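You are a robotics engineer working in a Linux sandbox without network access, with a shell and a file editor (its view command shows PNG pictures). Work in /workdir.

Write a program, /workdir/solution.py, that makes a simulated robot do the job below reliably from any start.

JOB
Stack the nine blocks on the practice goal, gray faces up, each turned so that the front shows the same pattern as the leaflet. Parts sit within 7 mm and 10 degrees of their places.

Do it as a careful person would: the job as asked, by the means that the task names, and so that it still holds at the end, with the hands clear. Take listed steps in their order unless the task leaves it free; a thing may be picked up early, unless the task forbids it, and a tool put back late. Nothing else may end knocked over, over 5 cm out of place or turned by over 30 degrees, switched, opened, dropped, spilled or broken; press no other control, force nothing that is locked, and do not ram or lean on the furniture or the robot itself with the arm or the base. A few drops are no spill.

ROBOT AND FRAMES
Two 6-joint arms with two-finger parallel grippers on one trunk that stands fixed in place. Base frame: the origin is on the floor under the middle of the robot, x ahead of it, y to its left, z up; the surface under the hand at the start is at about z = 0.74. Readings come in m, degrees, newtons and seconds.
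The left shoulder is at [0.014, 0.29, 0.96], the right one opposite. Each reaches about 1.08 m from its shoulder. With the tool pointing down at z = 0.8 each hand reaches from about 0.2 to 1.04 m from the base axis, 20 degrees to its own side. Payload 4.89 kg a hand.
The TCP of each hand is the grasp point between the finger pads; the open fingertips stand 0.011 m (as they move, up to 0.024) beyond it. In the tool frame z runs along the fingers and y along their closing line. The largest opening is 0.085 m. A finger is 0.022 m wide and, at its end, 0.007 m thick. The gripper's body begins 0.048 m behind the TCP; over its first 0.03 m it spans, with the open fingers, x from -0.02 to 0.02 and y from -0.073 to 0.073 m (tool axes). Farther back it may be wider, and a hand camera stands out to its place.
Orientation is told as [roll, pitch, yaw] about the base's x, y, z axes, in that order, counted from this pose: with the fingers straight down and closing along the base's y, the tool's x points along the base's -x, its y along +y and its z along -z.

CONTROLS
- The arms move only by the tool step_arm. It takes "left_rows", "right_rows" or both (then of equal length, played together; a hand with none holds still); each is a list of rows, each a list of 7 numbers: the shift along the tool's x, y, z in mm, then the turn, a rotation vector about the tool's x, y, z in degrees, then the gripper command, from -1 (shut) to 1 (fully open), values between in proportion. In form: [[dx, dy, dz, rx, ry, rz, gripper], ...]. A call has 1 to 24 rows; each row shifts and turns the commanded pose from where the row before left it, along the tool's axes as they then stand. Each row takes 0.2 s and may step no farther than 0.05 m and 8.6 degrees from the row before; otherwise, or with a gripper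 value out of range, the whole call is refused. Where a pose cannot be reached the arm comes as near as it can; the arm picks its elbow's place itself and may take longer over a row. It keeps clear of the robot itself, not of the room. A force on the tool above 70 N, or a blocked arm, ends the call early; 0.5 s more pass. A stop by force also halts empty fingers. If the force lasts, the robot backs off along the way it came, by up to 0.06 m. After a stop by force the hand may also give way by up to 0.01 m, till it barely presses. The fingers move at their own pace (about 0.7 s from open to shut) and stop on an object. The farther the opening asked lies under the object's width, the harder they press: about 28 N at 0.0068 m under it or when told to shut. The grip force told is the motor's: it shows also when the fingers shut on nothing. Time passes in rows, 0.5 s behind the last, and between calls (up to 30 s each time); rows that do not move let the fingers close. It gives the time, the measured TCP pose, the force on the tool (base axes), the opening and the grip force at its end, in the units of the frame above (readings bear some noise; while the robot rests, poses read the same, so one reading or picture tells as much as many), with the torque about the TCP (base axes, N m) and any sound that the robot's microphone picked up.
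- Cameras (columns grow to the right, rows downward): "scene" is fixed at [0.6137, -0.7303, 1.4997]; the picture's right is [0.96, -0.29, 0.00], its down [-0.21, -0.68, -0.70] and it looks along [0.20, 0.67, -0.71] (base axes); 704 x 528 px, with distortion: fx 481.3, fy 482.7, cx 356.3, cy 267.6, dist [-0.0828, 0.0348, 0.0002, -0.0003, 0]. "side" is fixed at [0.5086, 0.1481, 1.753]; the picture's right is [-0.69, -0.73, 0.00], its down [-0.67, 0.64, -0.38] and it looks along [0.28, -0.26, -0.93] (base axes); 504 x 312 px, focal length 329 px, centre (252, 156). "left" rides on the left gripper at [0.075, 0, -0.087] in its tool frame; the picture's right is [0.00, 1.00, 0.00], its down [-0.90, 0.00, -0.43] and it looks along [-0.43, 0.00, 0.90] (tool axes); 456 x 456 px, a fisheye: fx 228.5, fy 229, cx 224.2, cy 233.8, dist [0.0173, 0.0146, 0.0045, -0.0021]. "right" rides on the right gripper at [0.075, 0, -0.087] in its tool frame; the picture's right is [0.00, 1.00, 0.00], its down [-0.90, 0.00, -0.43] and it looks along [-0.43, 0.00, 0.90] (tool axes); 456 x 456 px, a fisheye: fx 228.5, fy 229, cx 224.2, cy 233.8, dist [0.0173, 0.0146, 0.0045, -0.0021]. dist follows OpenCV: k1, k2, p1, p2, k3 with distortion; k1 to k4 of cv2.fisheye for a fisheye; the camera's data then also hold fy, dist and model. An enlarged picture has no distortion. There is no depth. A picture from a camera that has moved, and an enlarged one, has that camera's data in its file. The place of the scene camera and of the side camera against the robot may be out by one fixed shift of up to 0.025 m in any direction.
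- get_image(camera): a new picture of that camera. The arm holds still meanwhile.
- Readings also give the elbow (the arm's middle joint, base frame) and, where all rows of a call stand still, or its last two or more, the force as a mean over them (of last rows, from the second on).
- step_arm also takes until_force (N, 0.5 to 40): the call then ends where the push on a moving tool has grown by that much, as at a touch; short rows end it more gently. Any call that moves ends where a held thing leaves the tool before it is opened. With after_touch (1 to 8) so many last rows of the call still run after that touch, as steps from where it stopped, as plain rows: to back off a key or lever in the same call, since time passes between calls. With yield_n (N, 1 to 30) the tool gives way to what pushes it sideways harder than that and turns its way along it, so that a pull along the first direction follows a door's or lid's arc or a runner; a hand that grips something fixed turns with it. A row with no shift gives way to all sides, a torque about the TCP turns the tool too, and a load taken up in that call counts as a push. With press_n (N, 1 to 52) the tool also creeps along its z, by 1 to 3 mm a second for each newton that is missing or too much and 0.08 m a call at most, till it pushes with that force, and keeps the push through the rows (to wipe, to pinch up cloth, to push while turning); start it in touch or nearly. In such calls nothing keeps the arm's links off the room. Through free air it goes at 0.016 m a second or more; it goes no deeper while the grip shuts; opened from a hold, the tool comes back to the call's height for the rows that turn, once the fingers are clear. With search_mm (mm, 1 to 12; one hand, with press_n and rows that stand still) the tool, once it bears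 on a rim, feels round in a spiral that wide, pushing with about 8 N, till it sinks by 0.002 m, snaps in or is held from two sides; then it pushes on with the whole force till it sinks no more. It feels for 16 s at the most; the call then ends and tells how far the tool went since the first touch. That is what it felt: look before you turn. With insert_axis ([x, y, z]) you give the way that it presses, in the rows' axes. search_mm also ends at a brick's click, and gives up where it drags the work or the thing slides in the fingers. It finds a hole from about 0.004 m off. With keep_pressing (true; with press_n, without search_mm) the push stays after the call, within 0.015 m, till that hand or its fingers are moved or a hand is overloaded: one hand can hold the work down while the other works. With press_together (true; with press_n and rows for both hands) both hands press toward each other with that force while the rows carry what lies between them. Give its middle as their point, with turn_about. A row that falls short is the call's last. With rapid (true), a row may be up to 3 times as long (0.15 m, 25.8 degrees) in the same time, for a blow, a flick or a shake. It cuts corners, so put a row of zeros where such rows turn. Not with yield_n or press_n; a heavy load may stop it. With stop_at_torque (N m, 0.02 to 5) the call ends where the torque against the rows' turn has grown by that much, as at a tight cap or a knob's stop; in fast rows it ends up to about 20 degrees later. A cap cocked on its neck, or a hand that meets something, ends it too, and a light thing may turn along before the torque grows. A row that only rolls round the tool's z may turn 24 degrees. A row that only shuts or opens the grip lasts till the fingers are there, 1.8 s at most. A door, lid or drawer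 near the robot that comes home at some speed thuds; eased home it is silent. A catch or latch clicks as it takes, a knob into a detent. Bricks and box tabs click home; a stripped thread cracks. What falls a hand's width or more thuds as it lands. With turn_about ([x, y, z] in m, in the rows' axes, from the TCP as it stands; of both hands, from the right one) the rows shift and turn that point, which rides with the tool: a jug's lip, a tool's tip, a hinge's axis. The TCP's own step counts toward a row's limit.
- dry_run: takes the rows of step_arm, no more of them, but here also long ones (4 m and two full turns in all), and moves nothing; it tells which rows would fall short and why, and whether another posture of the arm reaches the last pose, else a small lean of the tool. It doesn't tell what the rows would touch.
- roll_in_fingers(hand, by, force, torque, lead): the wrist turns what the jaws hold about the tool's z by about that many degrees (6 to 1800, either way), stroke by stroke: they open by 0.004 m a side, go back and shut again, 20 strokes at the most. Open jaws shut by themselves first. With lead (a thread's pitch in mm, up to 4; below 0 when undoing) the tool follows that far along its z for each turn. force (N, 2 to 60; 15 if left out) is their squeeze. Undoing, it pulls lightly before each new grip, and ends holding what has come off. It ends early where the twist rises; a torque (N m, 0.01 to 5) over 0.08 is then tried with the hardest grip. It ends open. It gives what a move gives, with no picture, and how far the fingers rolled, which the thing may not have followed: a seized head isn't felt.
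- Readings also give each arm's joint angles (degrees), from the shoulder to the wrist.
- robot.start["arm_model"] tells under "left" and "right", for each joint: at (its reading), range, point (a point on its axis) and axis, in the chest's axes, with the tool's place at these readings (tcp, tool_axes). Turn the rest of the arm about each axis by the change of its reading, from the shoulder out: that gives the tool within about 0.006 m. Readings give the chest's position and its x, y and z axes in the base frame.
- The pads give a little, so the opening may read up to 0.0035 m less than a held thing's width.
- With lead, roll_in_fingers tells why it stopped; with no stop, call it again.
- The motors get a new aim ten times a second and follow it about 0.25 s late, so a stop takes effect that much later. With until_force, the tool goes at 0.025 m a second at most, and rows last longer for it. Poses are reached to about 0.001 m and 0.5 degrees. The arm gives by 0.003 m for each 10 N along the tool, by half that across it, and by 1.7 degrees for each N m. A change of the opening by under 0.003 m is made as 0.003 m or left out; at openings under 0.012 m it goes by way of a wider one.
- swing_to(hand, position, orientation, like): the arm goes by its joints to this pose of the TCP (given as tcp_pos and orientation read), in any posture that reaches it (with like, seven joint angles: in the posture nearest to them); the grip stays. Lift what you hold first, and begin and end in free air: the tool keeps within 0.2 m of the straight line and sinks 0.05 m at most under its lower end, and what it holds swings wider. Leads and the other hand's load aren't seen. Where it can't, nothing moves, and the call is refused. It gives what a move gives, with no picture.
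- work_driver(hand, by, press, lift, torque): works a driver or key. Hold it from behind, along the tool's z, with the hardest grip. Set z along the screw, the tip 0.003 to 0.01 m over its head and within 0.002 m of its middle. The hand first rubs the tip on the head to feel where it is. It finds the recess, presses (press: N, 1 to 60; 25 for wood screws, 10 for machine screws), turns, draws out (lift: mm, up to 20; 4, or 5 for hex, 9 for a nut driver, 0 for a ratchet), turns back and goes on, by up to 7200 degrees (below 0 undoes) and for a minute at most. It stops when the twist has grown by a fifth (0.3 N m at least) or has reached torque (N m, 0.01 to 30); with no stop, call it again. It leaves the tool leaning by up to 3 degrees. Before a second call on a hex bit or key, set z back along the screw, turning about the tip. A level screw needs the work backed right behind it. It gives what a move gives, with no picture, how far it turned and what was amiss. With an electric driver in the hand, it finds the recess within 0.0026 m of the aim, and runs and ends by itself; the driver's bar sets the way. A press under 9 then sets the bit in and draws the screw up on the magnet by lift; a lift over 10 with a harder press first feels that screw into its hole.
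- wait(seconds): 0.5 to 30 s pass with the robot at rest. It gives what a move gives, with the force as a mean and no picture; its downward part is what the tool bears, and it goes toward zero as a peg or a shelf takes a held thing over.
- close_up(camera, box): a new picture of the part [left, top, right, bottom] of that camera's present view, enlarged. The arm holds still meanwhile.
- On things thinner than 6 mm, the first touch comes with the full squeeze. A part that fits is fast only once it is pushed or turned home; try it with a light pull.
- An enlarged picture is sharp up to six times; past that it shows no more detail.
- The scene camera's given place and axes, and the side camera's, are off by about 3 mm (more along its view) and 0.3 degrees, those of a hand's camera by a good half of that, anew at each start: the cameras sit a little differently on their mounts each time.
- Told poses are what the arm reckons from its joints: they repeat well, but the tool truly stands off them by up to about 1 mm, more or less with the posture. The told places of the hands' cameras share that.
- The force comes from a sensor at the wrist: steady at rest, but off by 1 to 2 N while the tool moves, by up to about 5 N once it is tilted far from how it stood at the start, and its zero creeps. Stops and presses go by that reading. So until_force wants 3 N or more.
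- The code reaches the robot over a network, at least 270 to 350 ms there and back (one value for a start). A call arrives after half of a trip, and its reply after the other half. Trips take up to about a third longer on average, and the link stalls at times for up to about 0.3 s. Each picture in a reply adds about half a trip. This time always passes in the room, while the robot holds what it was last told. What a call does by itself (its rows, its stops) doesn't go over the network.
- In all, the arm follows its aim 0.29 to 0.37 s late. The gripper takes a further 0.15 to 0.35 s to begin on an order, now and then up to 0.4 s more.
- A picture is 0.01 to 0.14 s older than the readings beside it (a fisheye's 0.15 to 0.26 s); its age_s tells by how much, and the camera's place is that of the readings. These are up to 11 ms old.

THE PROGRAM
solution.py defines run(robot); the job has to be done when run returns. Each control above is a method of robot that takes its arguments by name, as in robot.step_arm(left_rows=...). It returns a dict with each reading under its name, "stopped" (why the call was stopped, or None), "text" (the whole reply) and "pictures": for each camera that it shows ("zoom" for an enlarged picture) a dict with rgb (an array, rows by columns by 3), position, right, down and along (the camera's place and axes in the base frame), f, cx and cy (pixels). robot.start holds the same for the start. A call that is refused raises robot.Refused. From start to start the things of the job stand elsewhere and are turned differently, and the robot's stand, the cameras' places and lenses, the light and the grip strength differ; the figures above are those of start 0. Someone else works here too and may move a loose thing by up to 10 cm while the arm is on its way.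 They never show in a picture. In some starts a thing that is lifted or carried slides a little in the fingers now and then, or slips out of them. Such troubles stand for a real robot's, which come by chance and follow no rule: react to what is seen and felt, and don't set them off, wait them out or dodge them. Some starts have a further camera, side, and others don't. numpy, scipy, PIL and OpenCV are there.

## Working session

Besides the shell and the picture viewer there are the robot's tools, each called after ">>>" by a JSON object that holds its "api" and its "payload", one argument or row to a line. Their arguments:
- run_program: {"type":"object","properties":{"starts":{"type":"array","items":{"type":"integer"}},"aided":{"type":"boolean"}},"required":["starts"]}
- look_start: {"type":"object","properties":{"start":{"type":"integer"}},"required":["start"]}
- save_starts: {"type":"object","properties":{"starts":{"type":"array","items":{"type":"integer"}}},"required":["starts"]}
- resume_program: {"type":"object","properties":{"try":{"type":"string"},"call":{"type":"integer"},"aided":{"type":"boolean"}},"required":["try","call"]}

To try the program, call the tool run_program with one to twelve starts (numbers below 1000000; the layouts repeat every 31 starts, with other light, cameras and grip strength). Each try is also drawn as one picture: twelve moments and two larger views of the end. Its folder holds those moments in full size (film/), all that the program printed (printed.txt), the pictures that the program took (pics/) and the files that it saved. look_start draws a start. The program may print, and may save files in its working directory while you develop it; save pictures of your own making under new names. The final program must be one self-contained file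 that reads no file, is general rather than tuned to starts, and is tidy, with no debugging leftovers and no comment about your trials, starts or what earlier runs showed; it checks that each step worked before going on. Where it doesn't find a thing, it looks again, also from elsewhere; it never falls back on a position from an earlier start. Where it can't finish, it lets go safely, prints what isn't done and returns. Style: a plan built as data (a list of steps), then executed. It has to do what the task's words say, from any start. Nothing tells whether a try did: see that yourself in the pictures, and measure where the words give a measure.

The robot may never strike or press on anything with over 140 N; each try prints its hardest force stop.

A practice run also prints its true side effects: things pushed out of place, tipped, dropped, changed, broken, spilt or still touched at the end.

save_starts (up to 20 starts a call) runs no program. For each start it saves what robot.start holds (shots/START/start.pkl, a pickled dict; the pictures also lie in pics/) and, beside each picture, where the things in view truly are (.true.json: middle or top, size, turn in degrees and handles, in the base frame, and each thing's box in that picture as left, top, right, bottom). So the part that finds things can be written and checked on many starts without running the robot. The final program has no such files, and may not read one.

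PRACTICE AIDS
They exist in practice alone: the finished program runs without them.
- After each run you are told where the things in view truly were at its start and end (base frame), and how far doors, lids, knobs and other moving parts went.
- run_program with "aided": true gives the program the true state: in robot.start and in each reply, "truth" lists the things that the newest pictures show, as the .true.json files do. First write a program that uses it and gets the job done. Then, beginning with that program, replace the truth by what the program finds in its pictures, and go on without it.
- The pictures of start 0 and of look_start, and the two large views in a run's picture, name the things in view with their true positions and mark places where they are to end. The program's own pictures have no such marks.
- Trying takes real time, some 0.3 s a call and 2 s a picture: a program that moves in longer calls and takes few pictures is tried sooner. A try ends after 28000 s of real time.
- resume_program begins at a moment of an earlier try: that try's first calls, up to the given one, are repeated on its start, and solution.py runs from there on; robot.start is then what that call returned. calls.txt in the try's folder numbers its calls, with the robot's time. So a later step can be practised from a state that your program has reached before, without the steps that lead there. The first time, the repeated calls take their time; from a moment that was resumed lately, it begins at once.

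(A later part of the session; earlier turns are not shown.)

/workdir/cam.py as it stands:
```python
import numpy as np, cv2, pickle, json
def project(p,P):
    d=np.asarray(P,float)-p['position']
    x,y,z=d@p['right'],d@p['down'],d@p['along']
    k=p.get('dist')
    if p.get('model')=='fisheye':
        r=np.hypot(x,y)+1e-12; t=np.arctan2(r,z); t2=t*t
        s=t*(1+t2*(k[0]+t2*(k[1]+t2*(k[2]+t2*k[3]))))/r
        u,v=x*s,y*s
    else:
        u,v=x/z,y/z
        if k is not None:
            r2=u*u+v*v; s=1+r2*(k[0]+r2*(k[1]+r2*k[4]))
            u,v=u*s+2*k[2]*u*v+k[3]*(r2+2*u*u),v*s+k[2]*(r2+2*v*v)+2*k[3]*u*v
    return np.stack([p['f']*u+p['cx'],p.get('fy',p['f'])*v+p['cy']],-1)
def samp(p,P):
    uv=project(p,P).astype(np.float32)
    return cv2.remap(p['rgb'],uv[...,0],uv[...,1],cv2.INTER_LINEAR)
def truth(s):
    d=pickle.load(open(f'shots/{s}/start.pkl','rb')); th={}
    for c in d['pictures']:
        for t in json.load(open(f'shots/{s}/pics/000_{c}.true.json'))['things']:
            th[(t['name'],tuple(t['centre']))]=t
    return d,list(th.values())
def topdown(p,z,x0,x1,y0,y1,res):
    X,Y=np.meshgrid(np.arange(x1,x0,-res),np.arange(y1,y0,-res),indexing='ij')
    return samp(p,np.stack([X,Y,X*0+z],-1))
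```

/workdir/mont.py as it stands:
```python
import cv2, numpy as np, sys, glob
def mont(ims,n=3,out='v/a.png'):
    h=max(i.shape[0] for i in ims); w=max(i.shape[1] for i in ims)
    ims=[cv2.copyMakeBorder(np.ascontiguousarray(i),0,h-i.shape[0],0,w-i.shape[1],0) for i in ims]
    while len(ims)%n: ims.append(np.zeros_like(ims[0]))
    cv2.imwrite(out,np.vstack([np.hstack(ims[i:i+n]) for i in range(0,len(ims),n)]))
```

>>> {"api": "run_program", "payload": {
  "starts": [32,33,34,35,38,39,40,42,49,56],
  "aided": true
}}

```text
start 32: the program ran to its end; ended at 31 s after 16 calls; force stops 0; side effects: none; picture: runs/006_start32/film.png
truly, at the start (base frame, m): black practice block middle [0.736, 0.463, 0.765], turned -60.0 degrees; black practice block middle [0.644, -0.072, 0.765], turned -85.0 degrees; black practice block middle [0.724, -0.155, 0.765], turned 106.0 degrees; black practice block middle [0.821, 0.262, 0.765], turned -143.0 degrees; pink practice block middle [0.911, 0.357, 0.765], turned -172.0 degrees; pink practice block middle [0.698, 0.165, 0.765], turned -153.0 degrees; pink practice block middle [0.722, -0.276, 0.765], turned -128.0 degrees; pink practice block middle [0.676, 0.32, 0.765], turned -106.0 degrees; black practice block middle [0.832, -0.192, 0.765], turned 8.0 degrees
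truly, at the end (base frame, m): black practice block middle [0.736, 0.463, 0.765], turned -60.0 degrees; black practice block middle [0.644, -0.072, 0.765], turned -85.0 degrees; black practice block middle [0.724, -0.155, 0.765], turned 106.0 degrees; black practice block middle [0.821, 0.262, 0.765], turned -143.0 degrees; pink practice block middle [0.911, 0.357, 0.765], turned -172.0 degrees; pink practice block middle [0.698, 0.165, 0.765], turned -153.0 degrees; pink practice block middle [0.722, -0.276, 0.765], turned -128.0 degrees; pink practice block middle [0.676, 0.32, 0.765], turned -106.0 degrees; black practice block middle [0.832, -0.192, 0.765], turned 8.0 degrees

start 33: the program ran to its end; ended at 35 s after 16 calls; force stops 0; side effects: none; picture: runs/006_start33/film.png
truly, at the start (base frame, m): black practice block middle [0.724, 0.274, 0.765], turned -72.0 degrees; black practice block middle [0.681, -0.181, 0.765], turned -20.0 degrees; black practice block middle [0.73, -0.278, 0.765], turned 54.0 degrees; black practice block middle [0.942, 0.242, 0.765], turned 37.0 degrees; pink practice block middle [0.942, 0.371, 0.765], turned 24.0 degrees; pink practice block middle [0.855, 0.211, 0.765], turned 163.0 degrees; pink practice block middle [0.996, -0.351, 0.765], turned 117.0 degrees; pink practice block middle [0.83, 0.338, 0.765], turned 26.0 degrees; black practice block middle [0.845, -0.252, 0.765], turned 19.0 degrees
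truly, at the end (base frame, m): black practice block middle [0.724, 0.274, 0.765], turned -72.0 degrees; black practice block middle [0.681, -0.181, 0.765], turned -20.0 degrees; black practice block middle [0.73, -0.278, 0.765], turned 54.0 degrees; black practice block middle [0.942, 0.242, 0.765], turned 37.0 degrees; pink practice block middle [0.942, 0.371, 0.765], turned 24.0 degrees; pink practice block middle [0.855, 0.211, 0.765], turned 163.0 degrees; pink practice block middle [0.996, -0.351, 0.765], turned 117.0 degrees; pink practice block middle [0.83, 0.338, 0.765], turned 26.0 degrees; black practice block middle [0.845, -0.252, 0.765], turned 19.0 degrees

start 34: the program ran to its end; ended at 33 s after 16 calls; force stops 0; side effects: none; picture: runs/006_start34/film.png
truly, at the start (base frame, m): black practice block middle [0.714, 0.396, 0.765], turned -59.0 degrees; black practice block middle [0.777, -0.16, 0.765], turned 66.0 degrees; black practice block middle [0.684, -0.229, 0.765], turned 64.0 degrees; black practice block middle [0.993, 0.189, 0.765], turned -98.0 degrees; pink practice block middle [0.982, 0.329, 0.765], turned 170.0 degrees; pink practice block middle [0.725, 0.127, 0.765], turned 26.0 degrees; pink practice block middle [0.915, -0.315, 0.765], turned -168.0 degrees; pink practice block middle [0.677, 0.277, 0.765], turned -80.0 degrees; black practice block middle [0.827, -0.264, 0.765], turned 19.0 degrees
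truly, at the end (base frame, m): black practice block middle [0.714, 0.396, 0.765], turned -59.0 degrees; black practice block middle [0.777, -0.16, 0.765], turned 66.0 degrees; black practice block middle [0.684, -0.229, 0.765], turned 64.0 degrees; black practice block middle [0.993, 0.189, 0.765], turned -98.0 degrees; pink practice block middle [0.982, 0.329, 0.765], turned 170.0 degrees; pink practice block middle [0.725, 0.127, 0.765], turned 26.0 degrees; pink practice block middle [0.915, -0.315, 0.765], turned -168.0 degrees; pink practice block middle [0.677, 0.277, 0.765], turned -80.0 degrees; black practice block middle [0.827, -0.264, 0.765], turned 19.0 degrees

start 35: the program ran to its end; ended at 35 s after 16 calls; force stops 0; side effects: none; picture: runs/006_start35/film.png
truly, at the start (base frame, m): black practice block middle [0.943, 0.479, 0.765], turned 173.0 degrees; black practice block middle [0.713, -0.236, 0.765], turned -162.0 degrees; black practice block middle [0.774, -0.339, 0.765], turned 10.0 degrees; black practice block middle [0.903, 0.183, 0.765], turned -157.0 degrees; pink practice block middle [0.919, 0.284, 0.765], turned 179.0 degrees; pink practice block middle [0.754, 0.027, 0.765], turned -94.0 degrees; pink practice block middle [0.903, -0.362, 0.765], turned 122.0 degrees; pink practice block middle [0.753, 0.171, 0.765], turned -129.0 degrees; black practice block middle [0.969, -0.176, 0.765], turned 176.0 degrees
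truly, at the end (base frame, m): black practice block middle [0.943, 0.479, 0.765], turned 173.0 degrees; black practice block middle [0.713, -0.236, 0.765], turned -162.0 degrees; black practice block middle [0.774, -0.339, 0.765], turned 10.0 degrees; black practice block middle [0.903, 0.183, 0.765], turned -157.0 degrees; pink practice block middle [0.919, 0.284, 0.765], turned 179.0 degrees; pink practice block middle [0.754, 0.027, 0.765], turned -94.0 degrees; pink practice block middle [0.903, -0.362, 0.765], turned 122.0 degrees; pink practice block middle [0.753, 0.171, 0.765], turned -129.0 degrees; black practice block middle [0.969, -0.176, 0.765], turned 176.0 degrees

start 38: the program ran to its end; ended at 34 s after 16 calls; force stops 0; side effects: none; picture: runs/006_start38/film.png
truly, at the start (base frame, m): black practice block middle [0.757, 0.291, 0.765], turned 167.0 degrees; black practice block middle [0.768, -0.273, 0.765], turned 13.0 degrees; black practice block middle [0.711, -0.405, 0.765], turned -67.0 degrees; black practice block middle [0.906, 0.102, 0.765], turned -151.0 degrees; pink practice block middle [0.901, 0.207, 0.765], turned -116.0 degrees; pink practice block middle [0.754, 0.103, 0.765], turned 72.0 degrees; pink practice block middle [0.804, -0.461, 0.765], turned 128.0 degrees; pink practice block middle [0.735, 0.196, 0.765], turned -75.0 degrees; black practice block middle [0.93, -0.333, 0.765], turned -23.0 degrees
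truly, at the end (base frame, m): black practice block middle [0.757, 0.291, 0.765], turned 167.0 degrees; black practice block middle [0.768, -0.273, 0.765], turned 13.0 degrees; black practice block middle [0.711, -0.405, 0.765], turned -67.0 degrees; black practice block middle [0.906, 0.102, 0.765], turned -151.0 degrees; pink practice block middle [0.901, 0.207, 0.765], turned -116.0 degrees; pink practice block middle [0.754, 0.103, 0.765], turned 72.0 degrees; pink practice block middle [0.804, -0.461, 0.765], turned 128.0 degrees; pink practice block middle [0.735, 0.196, 0.765], turned -75.0 degrees; black practice block middle [0.93, -0.333, 0.765], turned -23.0 degrees

start 39: the program ran to its end; ended at 33 s after 16 calls; force stops 0; side effects: none; picture: runs/006_start39/film.png
truly, at the start (base frame, m): black practice block middle [0.715, 0.403, 0.765], turned 22.0 degrees; black practice block middle [0.729, -0.177, 0.765], turned -7.0 degrees; black practice block middle [0.817, -0.346, 0.765], turned 76.0 degrees; black practice block middle [0.878, 0.249, 0.765], turned -172.0 degrees; pink practice block middle [0.974, 0.327, 0.765], turned -129.0 degrees; pink practice block middle [0.768, 0.224, 0.765], turned -85.0 degrees; pink practice block middle [1.025, -0.286, 0.765], turned 174.0 degrees; pink practice block middle [0.693, 0.233, 0.765], turned -87.0 degrees; black practice block middle [0.902, -0.217, 0.765], turned 22.0 degrees
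truly, at the end (base frame, m): black practice block middle [0.715, 0.403, 0.765], turned 22.0 degrees; black practice block middle [0.729, -0.177, 0.765], turned -7.0 degrees; black practice block middle [0.817, -0.346, 0.765], turned 76.0 degrees; black practice block middle [0.878, 0.249, 0.765], turned -172.0 degrees; pink practice block middle [0.974, 0.327, 0.765], turned -129.0 degrees; pink practice block middle [0.768, 0.224, 0.765], turned -85.0 degrees; pink practice block middle [1.025, -0.286, 0.765], turned 174.0 degrees; pink practice block middle [0.693, 0.233, 0.765], turned -87.0 degrees; black practice block middle [0.902, -0.217, 0.765], turned 22.0 degrees

start 40: the program ran to its end; ended at 33 s after 16 calls; force stops 0; side effects: none; picture: runs/006_start40/film.png
truly, at the start (base frame, m): black practice block middle [0.694, 0.372, 0.765], turned -58.0 degrees; black practice block middle [0.721, -0.216, 0.765], turned -26.0 degrees; black practice block middle [0.712, -0.375, 0.765], turned 23.0 degrees; black practice block middle [0.85, 0.184, 0.765], turned -153.0 degrees; pink practice block middle [0.833, 0.264, 0.765], turned -90.0 degrees; pink practice block middle [0.661, 0.101, 0.765], turned -172.0 degrees; pink practice block middle [0.876, -0.412, 0.765], turned -22.0 degrees; pink practice block middle [0.705, 0.273, 0.765], turned -132.0 degrees; black practice block middle [0.828, -0.321, 0.765], turned 8.0 degrees
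truly, at the end (base frame, m): black practice block middle [0.694, 0.372, 0.765], turned -58.0 degrees; black practice block middle [0.721, -0.216, 0.765], turned -26.0 degrees; black practice block middle [0.712, -0.375, 0.765], turned 23.0 degrees; black practice block middle [0.85, 0.184, 0.765], turned -153.0 degrees; pink practice block middle [0.833, 0.264, 0.765], turned -90.0 degrees; pink practice block middle [0.661, 0.101, 0.765], turned -172.0 degrees; pink practice block middle [0.876, -0.412, 0.765], turned -22.0 degrees; pink practice block middle [0.705, 0.273, 0.765], turned -132.0 degrees; black practice block middle [0.828, -0.321, 0.765], turned 8.0 degrees

start 42: the program ran to its end; ended at 34 s after 16 calls; force stops 0; side effects: none; picture: runs/006_start42/film.png
truly, at the start (base frame, m): black practice block middle [0.86, 0.455, 0.765], turned 101.0 degrees; black practice block middle [0.731, -0.133, 0.765], turned 4.0 degrees; black practice block middle [0.811, -0.235, 0.765], turned 64.0 degrees; black practice block middle [0.901, 0.23, 0.765], turned -147.0 degrees; pink practice block middle [0.9, 0.334, 0.765], turned -176.0 degrees; pink practice block middle [0.808, 0.236, 0.765], turned -96.0 degrees; pink practice block middle [0.974, -0.347, 0.765], turned 112.0 degrees; pink practice block middle [0.725, 0.31, 0.765], turned -78.0 degrees; black practice block middle [1.006, -0.147, 0.765], turned -4.0 degrees
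truly, at the end (base frame, m): black practice block middle [0.86, 0.455, 0.765], turned 101.0 degrees; black practice block middle [0.731, -0.133, 0.765], turned 4.0 degrees; black practice block middle [0.811, -0.235, 0.765], turned 64.0 degrees; black practice block middle [0.901, 0.23, 0.765], turned -147.0 degrees; pink practice block middle [0.9, 0.334, 0.765], turned -176.0 degrees; pink practice block middle [0.808, 0.236, 0.765], turned -96.0 degrees; pink practice block middle [0.974, -0.347, 0.765], turned 112.0 degrees; pink practice block middle [0.725, 0.31, 0.765], turned -78.0 degrees; black practice block middle [1.006, -0.147, 0.765], turned -4.0 degrees

start 49: the program ran to its end; ended at 37 s after 16 calls; force stops 0; side effects: none; picture: runs/006_start49/film.png
truly, at the start (base frame, m): black practice block middle [0.745, 0.266, 0.765], turned -102.0 degrees; black practice block middle [0.673, -0.386, 0.765], turned 18.0 degrees; black practice block middle [0.688, -0.49, 0.765], turned 79.0 degrees; black practice block middle [0.901, 0.078, 0.765], turned 47.0 degrees; pink practice block middle [0.898, 0.193, 0.765], turned 150.0 degrees; pink practice block middle [0.796, 0.048, 0.765], turned 43.0 degrees; pink practice block middle [0.967, -0.362, 0.765], turned 22.0 degrees; pink practice block middle [0.624, 0.082, 0.765], turned -106.0 degrees; black practice block middle [0.783, -0.373, 0.765], turned -114.0 degrees
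truly, at the end (base frame, m): black practice block middle [0.745, 0.266, 0.765], turned -102.0 degrees; black practice block middle [0.673, -0.386, 0.765], turned 18.0 degrees; black practice block middle [0.688, -0.49, 0.765], turned 79.0 degrees; black practice block middle [0.901, 0.078, 0.765], turned 47.0 degrees; pink practice block middle [0.898, 0.193, 0.765], turned 150.0 degrees; pink practice block middle [0.796, 0.048, 0.765], turned 43.0 degrees; pink practice block middle [0.967, -0.362, 0.765], turned 22.0 degrees; pink practice block middle [0.624, 0.082, 0.765], turned -106.0 degrees; black practice block middle [0.783, -0.373, 0.765], turned -114.0 degrees

start 56: the program ran to its end; ended at 34 s after 16 calls; force stops 0; side effects: none; picture: runs/006_start56/film.png
truly, at the start (base frame, m): black practice block middle [0.806, 0.428, 0.765], turned -103.0 degrees; black practice block middle [0.728, -0.164, 0.765], turned -6.0 degrees; black practice block middle [0.662, -0.262, 0.765], turned 64.0 degrees; black practice block middle [0.95, 0.239, 0.765], turned 103.0 degrees; pink practice block middle [0.832, 0.188, 0.765], turned 140.0 degrees; pink practice block middle [0.639, 0.155, 0.765], turned -79.0 degrees; pink practice block middle [0.886, -0.299, 0.765], turned 73.0 degrees; pink practice block middle [0.655, 0.257, 0.765], turned -174.0 degrees; black practice block middle [0.96, -0.102, 0.765], turned -31.0 degrees
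truly, at the end (base frame, m): black practice block middle [0.806, 0.428, 0.765], turned -103.0 degrees; black practice block middle [0.728, -0.164, 0.765], turned -6.0 degrees; black practice block middle [0.662, -0.262, 0.765], turned 64.0 degrees; black practice block middle [0.95, 0.239, 0.765], turned 103.0 degrees; pink practice block middle [0.832, 0.188, 0.765], turned 140.0 degrees; pink practice block middle [0.639, 0.155, 0.765], turned -79.0 degrees; pink practice block middle [0.886, -0.299, 0.765], turned 73.0 degrees; pink practice block middle [0.655, 0.257, 0.765], turned -174.0 degrees; black practice block middle [0.96, -0.102, 0.765], turned -31.0 degrees
```

```bash
cd /workdir; cat >> cam.py <<'EOF'
def survey(s):
    log=pickle.load(open(f'runs/006_start{s}/log.pkl','rb')); out=[]
    for r in log:
        if 'time_s' in r: st=r
        for k,p in r['pictures'].items():
            if k in('left','right'): out.append((k,p,st))
    return out
SV=[32,33,34,35,38,39,40,42,49,56]
EOF
python3 - <<'EOF'
from cam import *
from mont import *
ims=[]
for s in [34,49]:
    ims+=[p['rgb'][::-1,::-1,::-1] for k,p,st in survey(s)[2:]]
mont(ims,4,'v/a.png')
EOF
```

```text
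(no output)
```

View /workdir/v/a.png

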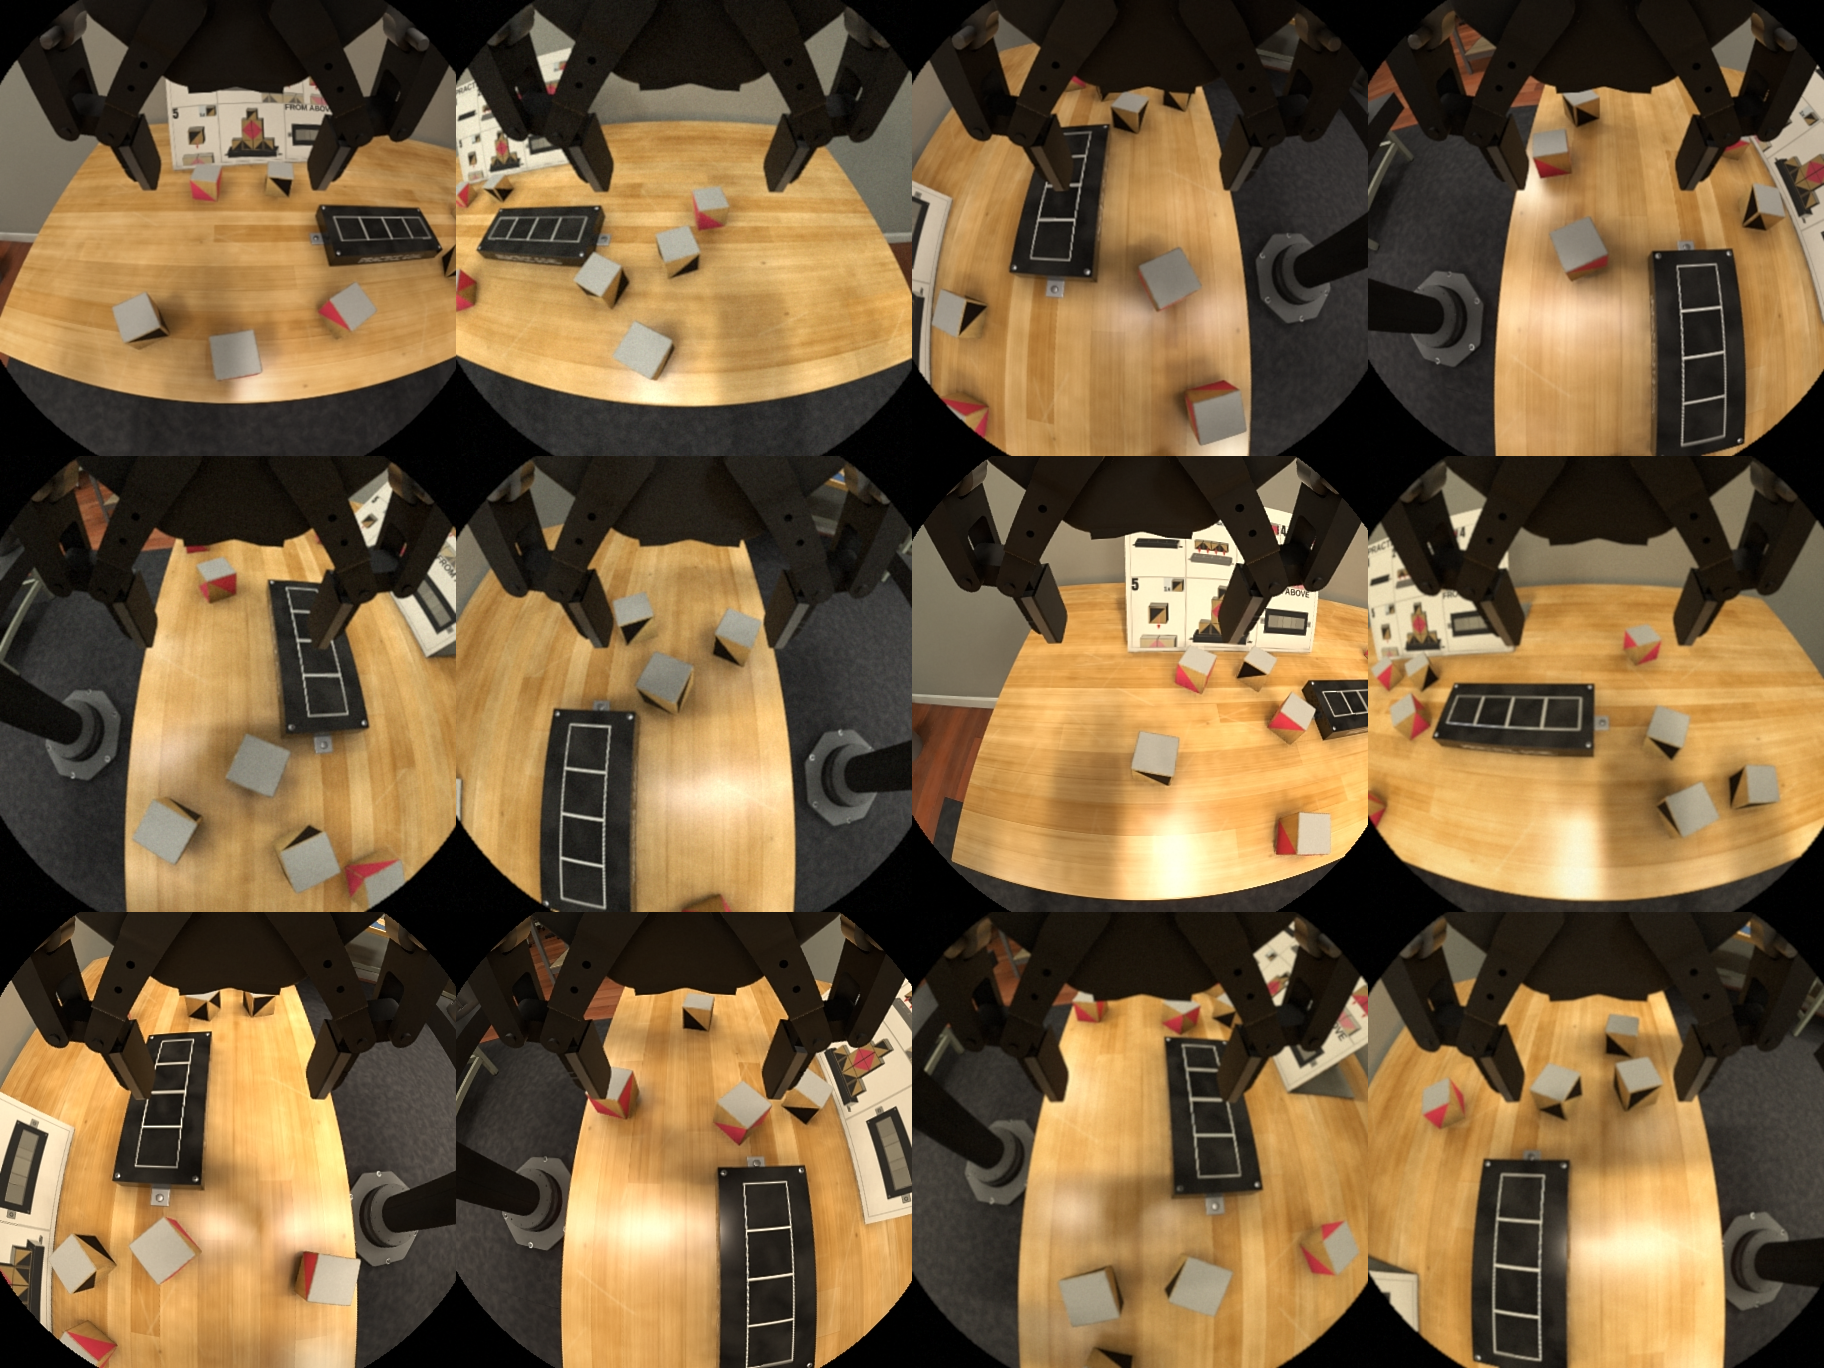

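```bash
cd /workdir; mkdir -p src; cat > src/a_head.py <<'EOF'
"""Stack the nine practice blocks on the goal so that their fronts show the leaflet's pattern.

The hand cameras find the goal, the leaflet and the blocks, and every picture updates a model of
the table. PLAN lists the steps of the job; each step acts on that model and checks its result.
Poses are 4 x 4 matrices in the base frame; lengths are in metres and angles in degrees.
"""
import itertools
from collections import namedtuple

import cv2
import numpy as np
from scipy.optimize import least_squares
from scipy.spatial.transform import Rotation

# ------------------------------------------------------------------ the things of the job

TABLE_Z = 0.74
WORK_AREA = (0.45, 1.25, -0.80, 0.80)           # x from, x to, y from, y to
EDGE = 0.0508
HALF = EDGE / 2
GOAL_SIZE = np.array([0.109, 0.248, 0.030])     # front to back, along the row, height
GOAL_Z = TABLE_Z + GOAL_SIZE[2]
GOAL_PITCH = 0.0528                             # of the squares drawn on the goal
STACK_PITCH = 0.0536                            # leaves a little more air between neighbours
LEAFLET_SIZE = (0.42, 0.297)
LEAFLET_LEAN = 27.0

# A block's sides, counter-clockwise from its x axis, named by the corner that the triangle fills.
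SIDES = ("lower left", "upper left", "lower right", "upper right")
COLOURS = ("black", "pink")
TRIANGLE_INSET = {"black": 0.0028, "pink": 0.0006}

# The leaflet's stack. `across` counts block widths from the middle to the viewer's right.
Slot = namedtuple("Slot", "level across colour front")
STACK = [
    Slot(0, -0.5, "black", "lower left"),
    Slot(0, 0.5, "black", "lower right"),
    Slot(0, -1.5, "black", "lower right"),
    Slot(0, 1.5, "black", "lower left"),
    Slot(1, -0.5, "pink", "upper right"),
    Slot(1, 0.5, "pink", "upper left"),
    Slot(2, -0.5, "pink", "lower right"),
    Slot(2, 0.5, "pink", "lower left"),
    Slot(3, 0.0, "black", "upper left"),
]

HANDS = {"left": 1, "right": -1}                # the sign of y on each hand's own side
FULL_OPENING = 0.085


class CannotFinish(Exception):
    """The job cannot be taken any further."""


# ------------------------------------------------------------------ geometry

def shift(x=0.0, y=0.0, z=0.0):
    pose = np.eye(4)
    pose[:3, 3] = x, y, z
    return pose


def turn(x=0.0, y=0.0, z=0.0):
    """The turn with this rotation vector."""
    pose = np.eye(4)
    pose[:3, :3] = cv2.Rodrigues(np.radians([x, y, z]))[0]
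    return pose


def placed(rotation, position):
    pose = rotation.copy()
    pose[:3, 3] = position
    return pose


def apply(pose, points):
    return points @ pose[:3, :3].T + pose[:3, 3]


def local(pose, points):
    return (points - pose[:3, 3]) @ pose[:3, :3]


def unit(vectors):
    return vectors / (np.linalg.norm(vectors, axis=-1, keepdims=True) + 1e-12)


def wrap(angle):
    return (angle + 180.0) % 360.0 - 180.0


def yaw_of(pose):
    return np.degrees(np.arctan2(pose[1, 0], pose[0, 0]))


def distance(a, b):
    return np.linalg.norm(a[:3, 3] - b[:3, 3])


def turn_between(a, b):
    """The rotation vector, in a's axes, that turns a into b."""
    return Rotation.from_matrix(a[:3, :3].T @ b[:3, :3]).as_rotvec(degrees=True)


def angle_between(a, b):
    return np.degrees(np.arccos(np.clip((np.sum(a[:3, :3] * b[:3, :3]) - 1) / 2, -1, 1)))


def swing(source, target):
    """The shortest turn that takes one direction into another."""
    axis = np.cross(source, target)
    return turn(*unit(axis) * np.degrees(np.arctan2(np.linalg.norm(axis), np.dot(source, target))))


def levelled(pose):
    """The cube's pose with its most upward face made level."""
    column = np.argmax(np.abs(pose[2, :3]))
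    upward = pose[:3, column] * np.sign(pose[2, column])
    return placed(swing(upward, UP) @ pose, pose[:3, 3])


def box_distance(box, points):
    beyond = np.abs(local(box.pose, points)) - box.half
    return np.linalg.norm(np.maximum(beyond, 0), axis=-1) + np.minimum(beyond.max(axis=-1), 0)


def box_hides(box, eye, points):
    """Which of the points lie behind the box as seen from the eye."""
    origin = local(box.pose, eye)
    ray = local(box.pose, points) - origin + 1e-12
    near, far = (-box.half - origin) / ray, (box.half - origin) / ray
    enters, leaves = np.minimum(near, far).max(axis=-1), np.maximum(near, far).min(axis=-1)
    return (enters < leaves) & (enters < 1) & (leaves > 0)


Box = namedtuple("Box", "pose half")
UP = np.array([0.0, 0.0, 1.0])
TOOL_DOWN = turn(y=180)
inverse = np.linalg.inv


def gripper_spheres(opening):
    """The gripper with its camera, as rows of (x, y, z, radius) in the tool frame."""
    pad = 500 * opening
    tip = np.interp(opening, [0, 0.03, 0.051, 0.068, 0.085], [24, 24, 22, 18, 11])
    spheres = [(0, 0, -68, 20), (-42, 0, -100, 24), (82, 0, -100, 22), (55, 0, -113, 10)]
    spheres += [(0, 0, z, 42) for z in (-128, -160, -195)]
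    for side in (-1, 1):
        spheres += [(0, side * 20, -72, 20), (0, side * 35, -88, 14)]
        for x in (-1, 1):
            spheres += [(5 * x, side * (pad + 6.5), z, 6.5) for z in np.linspace(tip - 5, tip - 34, 5)]
            spheres += list(np.linspace((11 * x, side * (pad + 9), tip - 45, 9), (11 * x, side * 13, -77, 9), 7))
            spheres += list(np.linspace((6 * x, side * (pad + 25), tip - 51, 9), (6 * x, side * 64, -84, 9), 6))
    return np.array(spheres) / 1000

EOF
cat > src/b_vision.py <<'EOF'

# ------------------------------------------------------------------ pictures

WOOD, GRAY, PINK, BLACK = range(4)
PAINT = {"black": BLACK, "pink": PINK}
PALETTE = np.array([[170.0, 134, 76], [152, 149, 136], [180, 55, 67]])      # wood, gray, pink


class View:
    """A hand camera's picture, split into the colours of the job.

    `share` holds how surely each pixel is wood, gray, pink or black; `signal` holds a quantity for
    each that is linear in the pixel values, so that its steepest rise marks the colour's border.
    """

    def __init__(self, picture, hand, tool, opening):
        self.hand, self.tool = hand, tool
        self.told_pose = np.eye(4)
        self.told_pose[:3] = np.column_stack([picture[k] for k in ("right", "down", "along", "position")])
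        self.pose = self.told_pose
        self.focal = np.array([picture["f"], picture["fy"]])
        self.centre = np.array([picture["cx"], picture["cy"]]) - 0.5
        self.lens = np.r_[np.asarray(picture["dist"])[::-1], 1.0]
        self._split_colours(cv2.GaussianBlur(picture["rgb"].astype(np.float32), (0, 0), 0.6))
        self._mask_gripper(opening)

    def _split_colours(self, rgb):
        red, green, blue = np.moveaxis(rgb, -1, 0)
        wooden = (green > 50) & (red < 250) & (red > 1.08 * green) & (red < 1.55 * green) & (blue < 0.72 * green)
        table = np.median(rgb[wooden], axis=0) if wooden.sum() > 500 else PALETTE[0]
        mix = (rgb * PALETTE[0] / table) @ inverse(PALETTE)
        light = mix.sum(axis=-1)
        wood, gray, pink = np.moveaxis(mix, -1, 0)
        dark = np.clip((0.34 - light) / 0.12, 0, 1)[..., None]
        hues = np.clip((mix / np.maximum(light, 0.05)[..., None] - [0.2, 0.45, 0.25]) / 0.35, 0, 1)
        self.share = np.dstack([hues * (1 - dark), dark]).astype(np.float32)
        self.signal = np.dstack([light, (gray - wood - pink) / 1.5, pink, -light]).astype(np.float32)

    def _mask_gripper(self, opening):
        self.clear = np.zeros(self.share.shape[:2], np.float32)
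        cv2.circle(self.clear, tuple(map(int, self.centre)), int(1.08 * self.focal[0]), 1, -1)
        ball = unit(np.array([p for p in itertools.product((-1.0, 0.0, 1.0), repeat=3) if any(p)]))
        for *middle, radius in gripper_spheres(opening):
            if middle[0] < 0.04:
                outline = self.project(apply(self.tool, middle + (radius + 0.0015) * ball))
                cv2.fillConvexPoly(self.clear, cv2.convexHull(outline.astype(np.int32)), 0)

    @property
    def eye(self):
        return self.pose[:3, 3]

    def project(self, points, pose=None):
        seen = local(self.pose if pose is None else pose, points)
        aside = np.linalg.norm(seen[..., :2], axis=-1, keepdims=True) + 1e-12
        angle = np.minimum(np.arctan2(aside, seen[..., 2:]), 1.6)
        return self.centre + self.focal * seen[..., :2] / aside * angle * np.polyval(self.lens, angle ** 2)

    @staticmethod
    def read(layer, pixels):
        grid = np.float32(pixels if pixels.ndim == 3 else pixels[None])
        values = cv2.remap(layer, grid[..., 0], grid[..., 1], cv2.INTER_LINEAR)
        return values if pixels.ndim == 3 else values[0]

    def shows(self, points, boxes=()):
        shown = self.read(self.clear, self.project(points)) > 0.99
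        for box in boxes:
            shown &= ~box_hides(box, self.eye, points)
        return shown

    def search_across(self, points, tangents, inwards, channels, kernel, reach):
        """Look across each piece of a line for the peak of the filtered signal.

        Gives the pixels found, the directions searched in, and the heights of the peaks.
        """
        pixels = self.project(points)
        along = unit(self.project(points + 0.001 * tangents) - pixels)
        across = along[:, ::-1] * [1, -1]
        across *= np.sign(np.sum(across * (self.project(points + 0.001 * inwards) - pixels), axis=1))[:, None]
        rim = len(kernel) // 2
        steps = 0.5 * np.arange(-int(2 * reach) - rim - 1, int(2 * reach) + rim + 2)
        rows = np.arange(len(points))
        profile = self.read(self.signal, pixels[:, None] + steps[:, None] * across[:, None])[rows, :, channels]
        response = np.lib.stride_tricks.sliding_window_view(profile, len(kernel), axis=1) @ kernel
        before, middle, after = response[:, :-2], response[:, 1:-1], response[:, 2:]
        steps = steps[rim + 1:-rim - 1]
        peaks = np.where((middle >= before) & (middle > after), np.maximum(middle, 0), 0)
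        best = np.argmax(np.minimum(peaks, 0.3 + 0.3 * peaks) * (1 - 0.5 * (steps / reach) ** 2), axis=1)
        a, b, c = before[rows, best], middle[rows, best], after[rows, best]
        offsets = steps[best] + np.clip(0.25 * (c - a) / np.maximum(2 * b - a - c, 1e-6), -0.25, 0.25)
        return pixels + offsets[:, None] * across, across, peaks[rows, best]


STEP_KERNEL = np.array([-1.0, -1, -0.5, 0, 0.5, 1, 1]) / 2.5
RIDGE_KERNEL = np.array([-1.0, -1, -1, -0.5, 0, 1, 1.5, 2, 1.5, 1, 0, -0.5, -1, -1, -1]) / 7
CELL = 0.0025


def plane(z):
    """The work area at this height as a grid of points."""
    x, y = np.meshgrid(np.arange(*WORK_AREA[:2], CELL), np.arange(*WORK_AREA[2:], CELL), indexing="ij")
    return np.dstack([x, y, np.full_like(x, z)])


def from_above(view, layer, z):
    """A layer of the picture laid out on a level plane, and where that plane is in view."""
    grid = plane(z)
    pixels = view.project(grid)
    steep = view.eye[2] - z > 0.35 * np.linalg.norm(grid - view.eye, axis=-1)
    return view.read(layer, pixels), (view.read(view.clear, pixels) > 0.99) & steep


def match(layer, points, weights, yaws, z, least):
    """The poses, best first, at which the weighted sum of the layer over the points peaks."""
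    rim = int(np.linalg.norm(points, axis=1).max() / CELL) + 2
    best, best_yaw = np.full(layer.shape, -np.inf, np.float32), np.zeros(layer.shape)
    for yaw in yaws:
        kernel = np.zeros((2 * rim + 1, 2 * rim + 1), np.float32)
        cells = np.rint(points @ turn(z=yaw)[:2, :2].T / CELL).astype(int) + rim
        np.add.at(kernel, tuple(cells.T), weights)
        score = cv2.filter2D(np.float32(layer), -1, kernel, borderType=cv2.BORDER_CONSTANT)
        best_yaw[score > best] = yaw
        best = np.maximum(best, score)
    peaks = np.argwhere((best > least) & (best == cv2.dilate(best, np.ones((13, 13)))))
    grid = plane(z)
    return [shift(*grid[i, j]) @ turn(z=best_yaw[i, j]) for i, j in sorted(peaks, key=lambda p: -best[tuple(p)])]


def outline_pieces(corners, count):
    """Points along a convex polygon's sides, each with its side's direction and the way inward."""
    corners = np.array(corners, float)
    for a, b in zip(corners, np.roll(corners, -1, axis=0)):
        tangent = unit(b - a)
        inward = corners.mean(axis=0) - a
        for part in np.linspace(0.14, 0.86, count):
            yield a + part * (b - a), tangent, unit(inward - tangent * (inward @ tangent))


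def contrast_template(corners, depths):
    """Weights that add up to 1 on a polygon that is filled inside and empty outside."""
    pieces = list(outline_pieces(corners, 16))
    points = [p + sign * depth * inward for sign in (1, -1) for depth in depths for p, _, inward in pieces]
    return np.array(points), np.repeat([1.0, -1.0], len(points) // 2) * 2 / len(points)


# ------------------------------------------------------------------ the goal and the leaflet

def goal_lines():
    """Points on the goal's white lines, with the lines' directions and normals."""
    ends = np.array([-2, -1, 0, 1, 2]) * GOAL_PITCH + [0.0005, 0, 0, 0, -0.0005]
    pieces = [((x, y, 0), (1, 0, 0), (0, 1, 0)) for y in ends for x in np.linspace(-0.018, 0.018, 9)]
    pieces += [((x, (square + part) * GOAL_PITCH, 0), (0, 1, 0), (1, 0, 0))
               for x in (-0.0259, 0.0259) for square in range(-2, 2) for part in np.linspace(0.16, 0.84, 7)]
    return np.moveaxis(np.array(pieces, float), 1, 0)


def find_goal(views):
    """The rough pose of the goal's top (x to its back, y along the row), or None."""
    total = weight = 0
    for view in views:
        light, shown = from_above(view, view.signal[..., WOOD].copy(), GOAL_Z)
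        ground = cv2.morphologyEx(light, cv2.MORPH_OPEN, np.ones((5, 5)))
        total += np.clip((light - ground) / 0.25, 0, 1) * (ground < 0.45) * shown
        weight += shown
    lines = cv2.GaussianBlur(total / np.maximum(weight, 1), (0, 0), 0.7)
    points, _, normals = goal_lines()[..., :2]
    template = np.vstack([points, points + 0.009 * normals, points - 0.009 * normals])
    weights = np.repeat([1, -0.5, -0.5], len(points)) / len(points)
    found = match(lines, template, weights, np.arange(-60, 61, 1.5), GOAL_Z, 0.3)
    return found[0] if found else None


def fit_goal(views, goal, boxes):
    """Fit the goal's pose, and how each camera sits on its mount, to the lines in these views.

    Gives the pose, the mounts by hand, and how many points of the lines were met in each view.
    """
    points, tangents, normals = goal_lines()
    spread = np.r_[0.02, 0.02, 5.0, np.tile([0.002] * 3 + [0.2] * 3, len(HANDS))]

    def unpack(scaled):
        x = scaled * spread
        mounts = {hand: shift(*m[:3]) @ turn(*m[3:]) for hand, m in zip(HANDS, x[3:].reshape(-1, 6))}
        return goal @ shift(x[0], x[1]) @ turn(z=x[2]), mounts

    def misses(scaled, sightings):
        pose, mounts = unpack(scaled)
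        return [np.sum((view.project(apply(pose, at), view.told_pose @ mounts[view.hand]) - pixels) * across, axis=1)
                for view, at, pixels, across in sightings]

    scaled = np.zeros(len(spread))
    for reach in (9, 5, 3):
        pose, mounts = unpack(scaled)
        sightings = []
        for view in views:
            view.pose = view.told_pose @ mounts[view.hand]
            at, axes = apply(pose, points), pose[:3, :3].T
            pixels, across, height = view.search_across(at, tangents @ axes, normals @ axes, WOOD, RIDGE_KERNEL, reach)
            good = view.shows(at, boxes) & (height > 0.1)
            sightings.append((view, points[good], pixels[good], across[good]))
        scaled = least_squares(lambda s: np.concatenate([*misses(s, sightings), s]), scaled,
                               loss="soft_l1", f_scale=0.7).x
    return (*unpack(scaled), [int(np.sum(np.abs(miss) < 1.2)) for miss in misses(scaled, sightings)])


def find_leaflet(views):
    """A box round the leaflet, found by the edge on which it stands, or None."""
    total = weight = 0
    for view in views:
        share, shown = from_above(view, view.share, TABLE_Z)
        total += share * shown[..., None]
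        weight += shown[..., None]
    share = total / np.maximum(weight, 1)
    foot = np.roll(share[..., GRAY], -4, axis=0) * np.roll(share[..., WOOD], 4, axis=0)
    width, height = LEAFLET_SIZE
    line = np.array([(x, y) for x in (-0.005, 0, 0.005) for y in np.linspace(-width / 2, width / 2, 120)])
    found = match(foot, line, np.full(len(line), 1 / len(line)), np.arange(-45, 46, 1.5), TABLE_Z, 0.2)
    face = np.array([(0, y, z) for y in np.linspace(-0.2, 0.2, 30) for z in np.linspace(0.01, 0.28, 20)])
    for pose in found:
        sheet = pose @ turn(y=LEAFLET_LEAN)
        at = apply(sheet, face)
        seen = np.vstack([view.read(view.share, view.project(at))[view.shows(at)] for view in views])
        if len(seen) > 100 and seen[:, GRAY].mean() > 0.5 and seen[:, PINK].mean() > 0.004:
            return Box(sheet @ shift(0.02, 0, height / 2), np.array([0.02, width / 2 + 0.02, height / 2]))
    return None


# ------------------------------------------------------------------ blocks in pictures

Skin = namedtuple("Skin", "points tangents inwards normals paints")


def block_skins(colour):
    """A block's colour borders, and spots inside its coloured and bare patches."""
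    patches = []
    for sign in (1, -1):
        corners = [(x * HALF, y * HALF, sign * HALF) for x, y in ((1, 1), (-1, 1), (-1, -1), (1, -1))]
        patches.append((np.array(corners), sign * UP, GRAY))
    leg = HALF - TRIANGLE_INSET[colour]
    for index, side in enumerate(SIDES):
        y, z = leg * (1 if "right" in side else -1), leg * (1 if "upper" in side else -1)
        facing = turn(z=90 * index)
        for sign, paint in ((1, PAINT[colour]), (-1, WOOD)):
            corners = np.array([(HALF, sign * y, sign * z), (HALF, -y, z), (HALF, y, -z)])
            patches.append((apply(facing, corners), facing[:3, 0], paint))
    borders = [(*piece, normal, paint) for corners, normal, paint in patches if paint != WOOD
               for piece in outline_pieces(corners, 10)]
    spots = [(0.6 * point + 0.4 * corners.mean(axis=0), tangent, inward, normal, paint)
             for corners, normal, paint in patches for point, tangent, inward in outline_pieces(corners, 4)]
    return tuple(Skin(*map(np.array, zip(*rows))) for rows in (borders, spots))


BORDERS, SPOTS = ({colour: block_skins(colour)[kind] for colour in COLOURS} for kind in (0, 1))

# How far a fit may shift and turn a block, along and about three axes.
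RESTING = np.array([0.02, 0.02, 0.0001, 0.05, 0.05, 20])        # base axes
HELD = np.array([0.01, 0.0003, 0.01, 0.1, 10, 0.1])             # tool axes
FREE = np.array([0.02, 0.02, 0.02, 20, 20, 20])


def exposed(view, pose, skin, boxes):
    """The part of a block's skin that the view shows, in the base frame."""
    points, axes = apply(pose, skin.points), pose[:3, :3].T
    sight = view.eye - points
    facing = np.sum(unit(sight) * (skin.normals @ axes), axis=1)
    pixels_wide = facing * EDGE * view.focal[0] / np.linalg.norm(sight, axis=1)
    keep = (facing > 0.15) & (pixels_wide > 8) & view.shows(points, boxes)
    return Skin(points[keep], *(vectors[keep] @ axes for vectors in skin[1:4]), skin.paints[keep])


def agreement(view, pose, colour, boxes):
    """For each spot of the block that is in view, how well the picture has its colour there."""
    spots = exposed(view, pose, SPOTS[colour], boxes)
    if not len(spots.points):
        return np.zeros(0)
    return view.read(view.share, view.project(spots.points))[np.arange(len(spots.paints)), spots.paints]


def pattern_votes(view, pose, boxes):
    """How well each colour (rows) and quarter turn about the gray axis (columns) fits the picture."""
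    votes = np.array([[agreement(view, pose @ turn(z=90 * quarter), colour, boxes).sum() for quarter in range(4)]
                      for colour in COLOURS])
    return votes - votes.max()


def fit_block(view, pose, colour, boxes, freedom, axes=np.eye(4), slack=0.007):
    """Lay a block's colour borders on the picture. Gives its pose and a quality from 0 to 1."""
    frame = placed(axes, pose[:3, 3])
    in_frame = inverse(frame) @ pose

    def moved(scaled):
        x = scaled * freedom
        return frame @ shift(*x[:3]) @ turn(*x[3:]) @ in_frame

    scaled = np.zeros(6)
    per_metre = view.focal[0] / np.linalg.norm(pose[:3, 3] - view.eye)
    for reach in np.maximum(per_metre * slack * np.array([1, 0.8, 0.5, 0.3, 0.2]), 2.5):
        skin = exposed(view, moved(scaled), BORDERS[colour], boxes)
        if len(skin.points) < 12:
            return pose, 0.0
        pixels, across, height = view.search_across(*skin[:3], skin.paints, STEP_KERNEL, reach)
        on_block = local(moved(scaled), skin.points)

        def misses(trial):
            return np.sum((view.project(apply(moved(trial), on_block)) - pixels) * across, axis=1)

        slopes = np.column_stack([(misses(scaled + step) - misses(scaled)) / 1e-3 for step in 1e-3 * np.eye(6)])
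        for scale in (0.6 * reach, 0.3 * reach, 0.2 * reach):
            miss = misses(scaled)
            weighted = slopes.T * np.clip((height - 0.05) / 0.2, 0, 1) / (1 + (miss / scale) ** 2)
            scaled -= np.linalg.solve(weighted @ slopes + np.eye(6), weighted @ miss + scaled)
    met = np.mean((height > 0.1) & (np.abs(misses(scaled)) < max(1.2, 0.001 * per_metre)))
    spots = agreement(view, moved(scaled), colour, boxes)
    return moved(scaled), (met * spots.mean() if len(spots) else 0.0)


def block_guesses(view, top_z):
    """Rough poses and colours of cubes whose upper face, gray or not, lies at about this height."""
    share, shown = from_above(view, view.share, top_z)
    share = share * shown[..., None]
    square = contrast_template(HALF * np.array([(1, 1), (-1, 1), (-1, -1), (1, -1)]), (0.003, 0.006))
    for top in match(share[..., GRAY], *square, np.arange(0, 90, 7.5), top_z, 0.45):
        yield top @ shift(z=-HALF)
    for colour in COLOURS:
        corners = (HALF - TRIANGLE_INSET[colour]) * np.array([(1, 1), (-1, 1), (1, -1)])
        triangle = contrast_template(corners, (0.003, 0.005))
        for top in match(share[..., PAINT[colour]], *triangle, np.arange(0, 360, 10), top_z, 0.62):
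            yield top @ shift(z=-HALF) @ turn(x=90)
            yield top @ shift(z=-HALF) @ turn(y=90)


def likeliest(view, pose, boxes):
    """The block's pose, turned to the pattern that fits the picture best, and its colour."""
    colour, quarter = np.unravel_index(np.argmax(pattern_votes(view, pose, boxes)), (len(COLOURS), 4))
    return pose @ turn(z=90 * quarter), COLOURS[colour]

EOF
cat src/a_head.py src/b_vision.py > sol.py
cat > t1.py <<'EOF'
import time,cam
from sol import *
from mont import *
np.set_printoptions(precision=2,suppress=True,linewidth=200)
def mk(h,p,st):
    R=np.eye(4); R[:3,:3]=Rotation.from_euler('xyz',st[h+'_orientation'],degrees=True).as_matrix()
    return View(p,h,placed(R@TOOL_DOWN,st[h+'_tcp_pos']),st[h+'_width'])
if __name__=='__main__':
  M=[]
  for s in cam.SV:
    t0=time.time()
    V=[mk(*a) for a in cam.survey(s)]; t1=time.time()
    g=find_goal(V[:4]); t2=time.time(); L=find_leaflet(V[:4]); t3=time.time()
    g2,m,n=fit_goal(V[2:],g,[]); t4=time.time()
    mm=[np.r_[m[h][:3,3]*1000,turn_between(np.eye(4),m[h])] for h in m]; M+=mm
    print(s,g2[:2,3],round(yaw_of(g2),1),round(distance(g,g2)*1000,1),n,*mm,None if L is None else (L.pose[:3,3],round(yaw_of(L.pose))))
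  print(np.mean(M,0),np.std(M,0),np.diff([t0,t1,t2,t3,t4]))
  ims=[]
  for v,(h,p,st) in list(zip(V,cam.survey(s)))[2:5]:
    ims.append((p['rgb'][:,:,::-1]*1.0+(1-v.clear[...,None])*[70,0,0]).clip(0,255).astype(np.uint8)[::-1,::-1])
  for v in V[2:5]:
    ims.append((v.share@np.array([[0,120,0],[255,255,255],[0,0,255],[120,0,0]])).clip(0,255).astype(np.uint8)[::-1,::-1])
  mont(ims,3)
EOF
python3 t1.py
```

```text
32 [0.82 0.05] -0.2 0.1 [101, 100, 73, 90, 72, 99] [-0.11 -1.13 -2.07 -0.03 -0.15  0.11] [ 1.49  2.04 -0.78  0.18 -0.23  0.08] (array([1.08, 0.4 , 0.86]), -3)
33 [ 0.86 -0.  ] 0.1 0.6 [101, 101, 93, 101, 93, 101] [-2.04  1.22 -3.83  0.13  0.02 -0.09] [ 2.69  0.91 -0.48  0.13 -0.03 -0.06] (array([1.15, 0.32, 0.86]), 3)
34 [ 0.87 -0.  ] 0.1 0.7 [100, 100, 75, 100, 76, 91] [ 0.17  1.52 -2.97  0.26  0.29  0.  ] [ 0.96  2.06  0.5   0.02 -0.15 -0.26] (array([1.17, 0.22, 0.86]), 7)
35 [ 0.86 -0.05] -0.1 1.7 [101, 101, 101, 89, 101, 101] [ 0.62  2.07  3.4   0.05 -0.24 -0.19] [ 0.78  1.25  3.71 -0.01 -0.07  0.08] (array([1.12, 0.24, 0.86]), -4)
38 [ 0.86 -0.1 ] -0.1 2.5 [98, 101, 74, 99, 74, 94] [ 1.58 -1.14 -0.31  0.08 -0.06 -0.05] [ 0.    1.79 -6.    0.03 -0.16 -0.07] (array([1.1 , 0.24, 0.86]), -15)
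39 [0.87 0.  ] 0.1 5.2 [101, 97, 90, 101, 91, 101] [-0.45  0.24 -4.47  0.11  0.09 -0.11] [ 0.26  1.32  4.99  0.36 -0.13 -0.09] (array([1.15, 0.21, 0.86]), -7)
40 [ 0.82 -0.05] -0.2 0.5 [101, 101, 78, 100, 75, 93] [ 1.53  0.82  1.54  0.16 -0.25  0.16] [-0.16  0.67 -2.05  0.08 -0.27  0.02] (array([1.01, 0.26, 0.86]), 4)
42 [ 0.86 -0.  ] 0.2 1.8 [99, 101, 101, 83, 101, 101] [-3.54  2.01 -2.38  0.38  0.5  -0.09] [-0.5  -0.57 -0.94 -0.05  0.29 -0.03] (array([1.13, 0.3 , 0.86]), 20)
49 [ 0.81 -0.15] -0.0 0.6 [60, 101, 92, 98, 93, 101] [-1.04  0.39  1.34  0.37  0.01  0.06] [-0.26  0.69 -0.55 -0.01 -0.07  0.08] (array([1.06, 0.09, 0.86]), 2)
56 [0.81 0.  ] 0.1 0.5 [101, 101, 94, 91, 98, 101] [-0.46  1.59  0.01  0.07  0.11  0.02] [ 1.09 -0.58 -0.24  0.11  0.06 -0.07] (array([1.14, 0.31, 0.86]), 2)
[ 0.13  0.86 -0.58  0.12 -0.02 -0.03] [1.34 1.02 2.68 0.13 0.2  0.1 ] [0.31 1.34 1.11 0.14]
```

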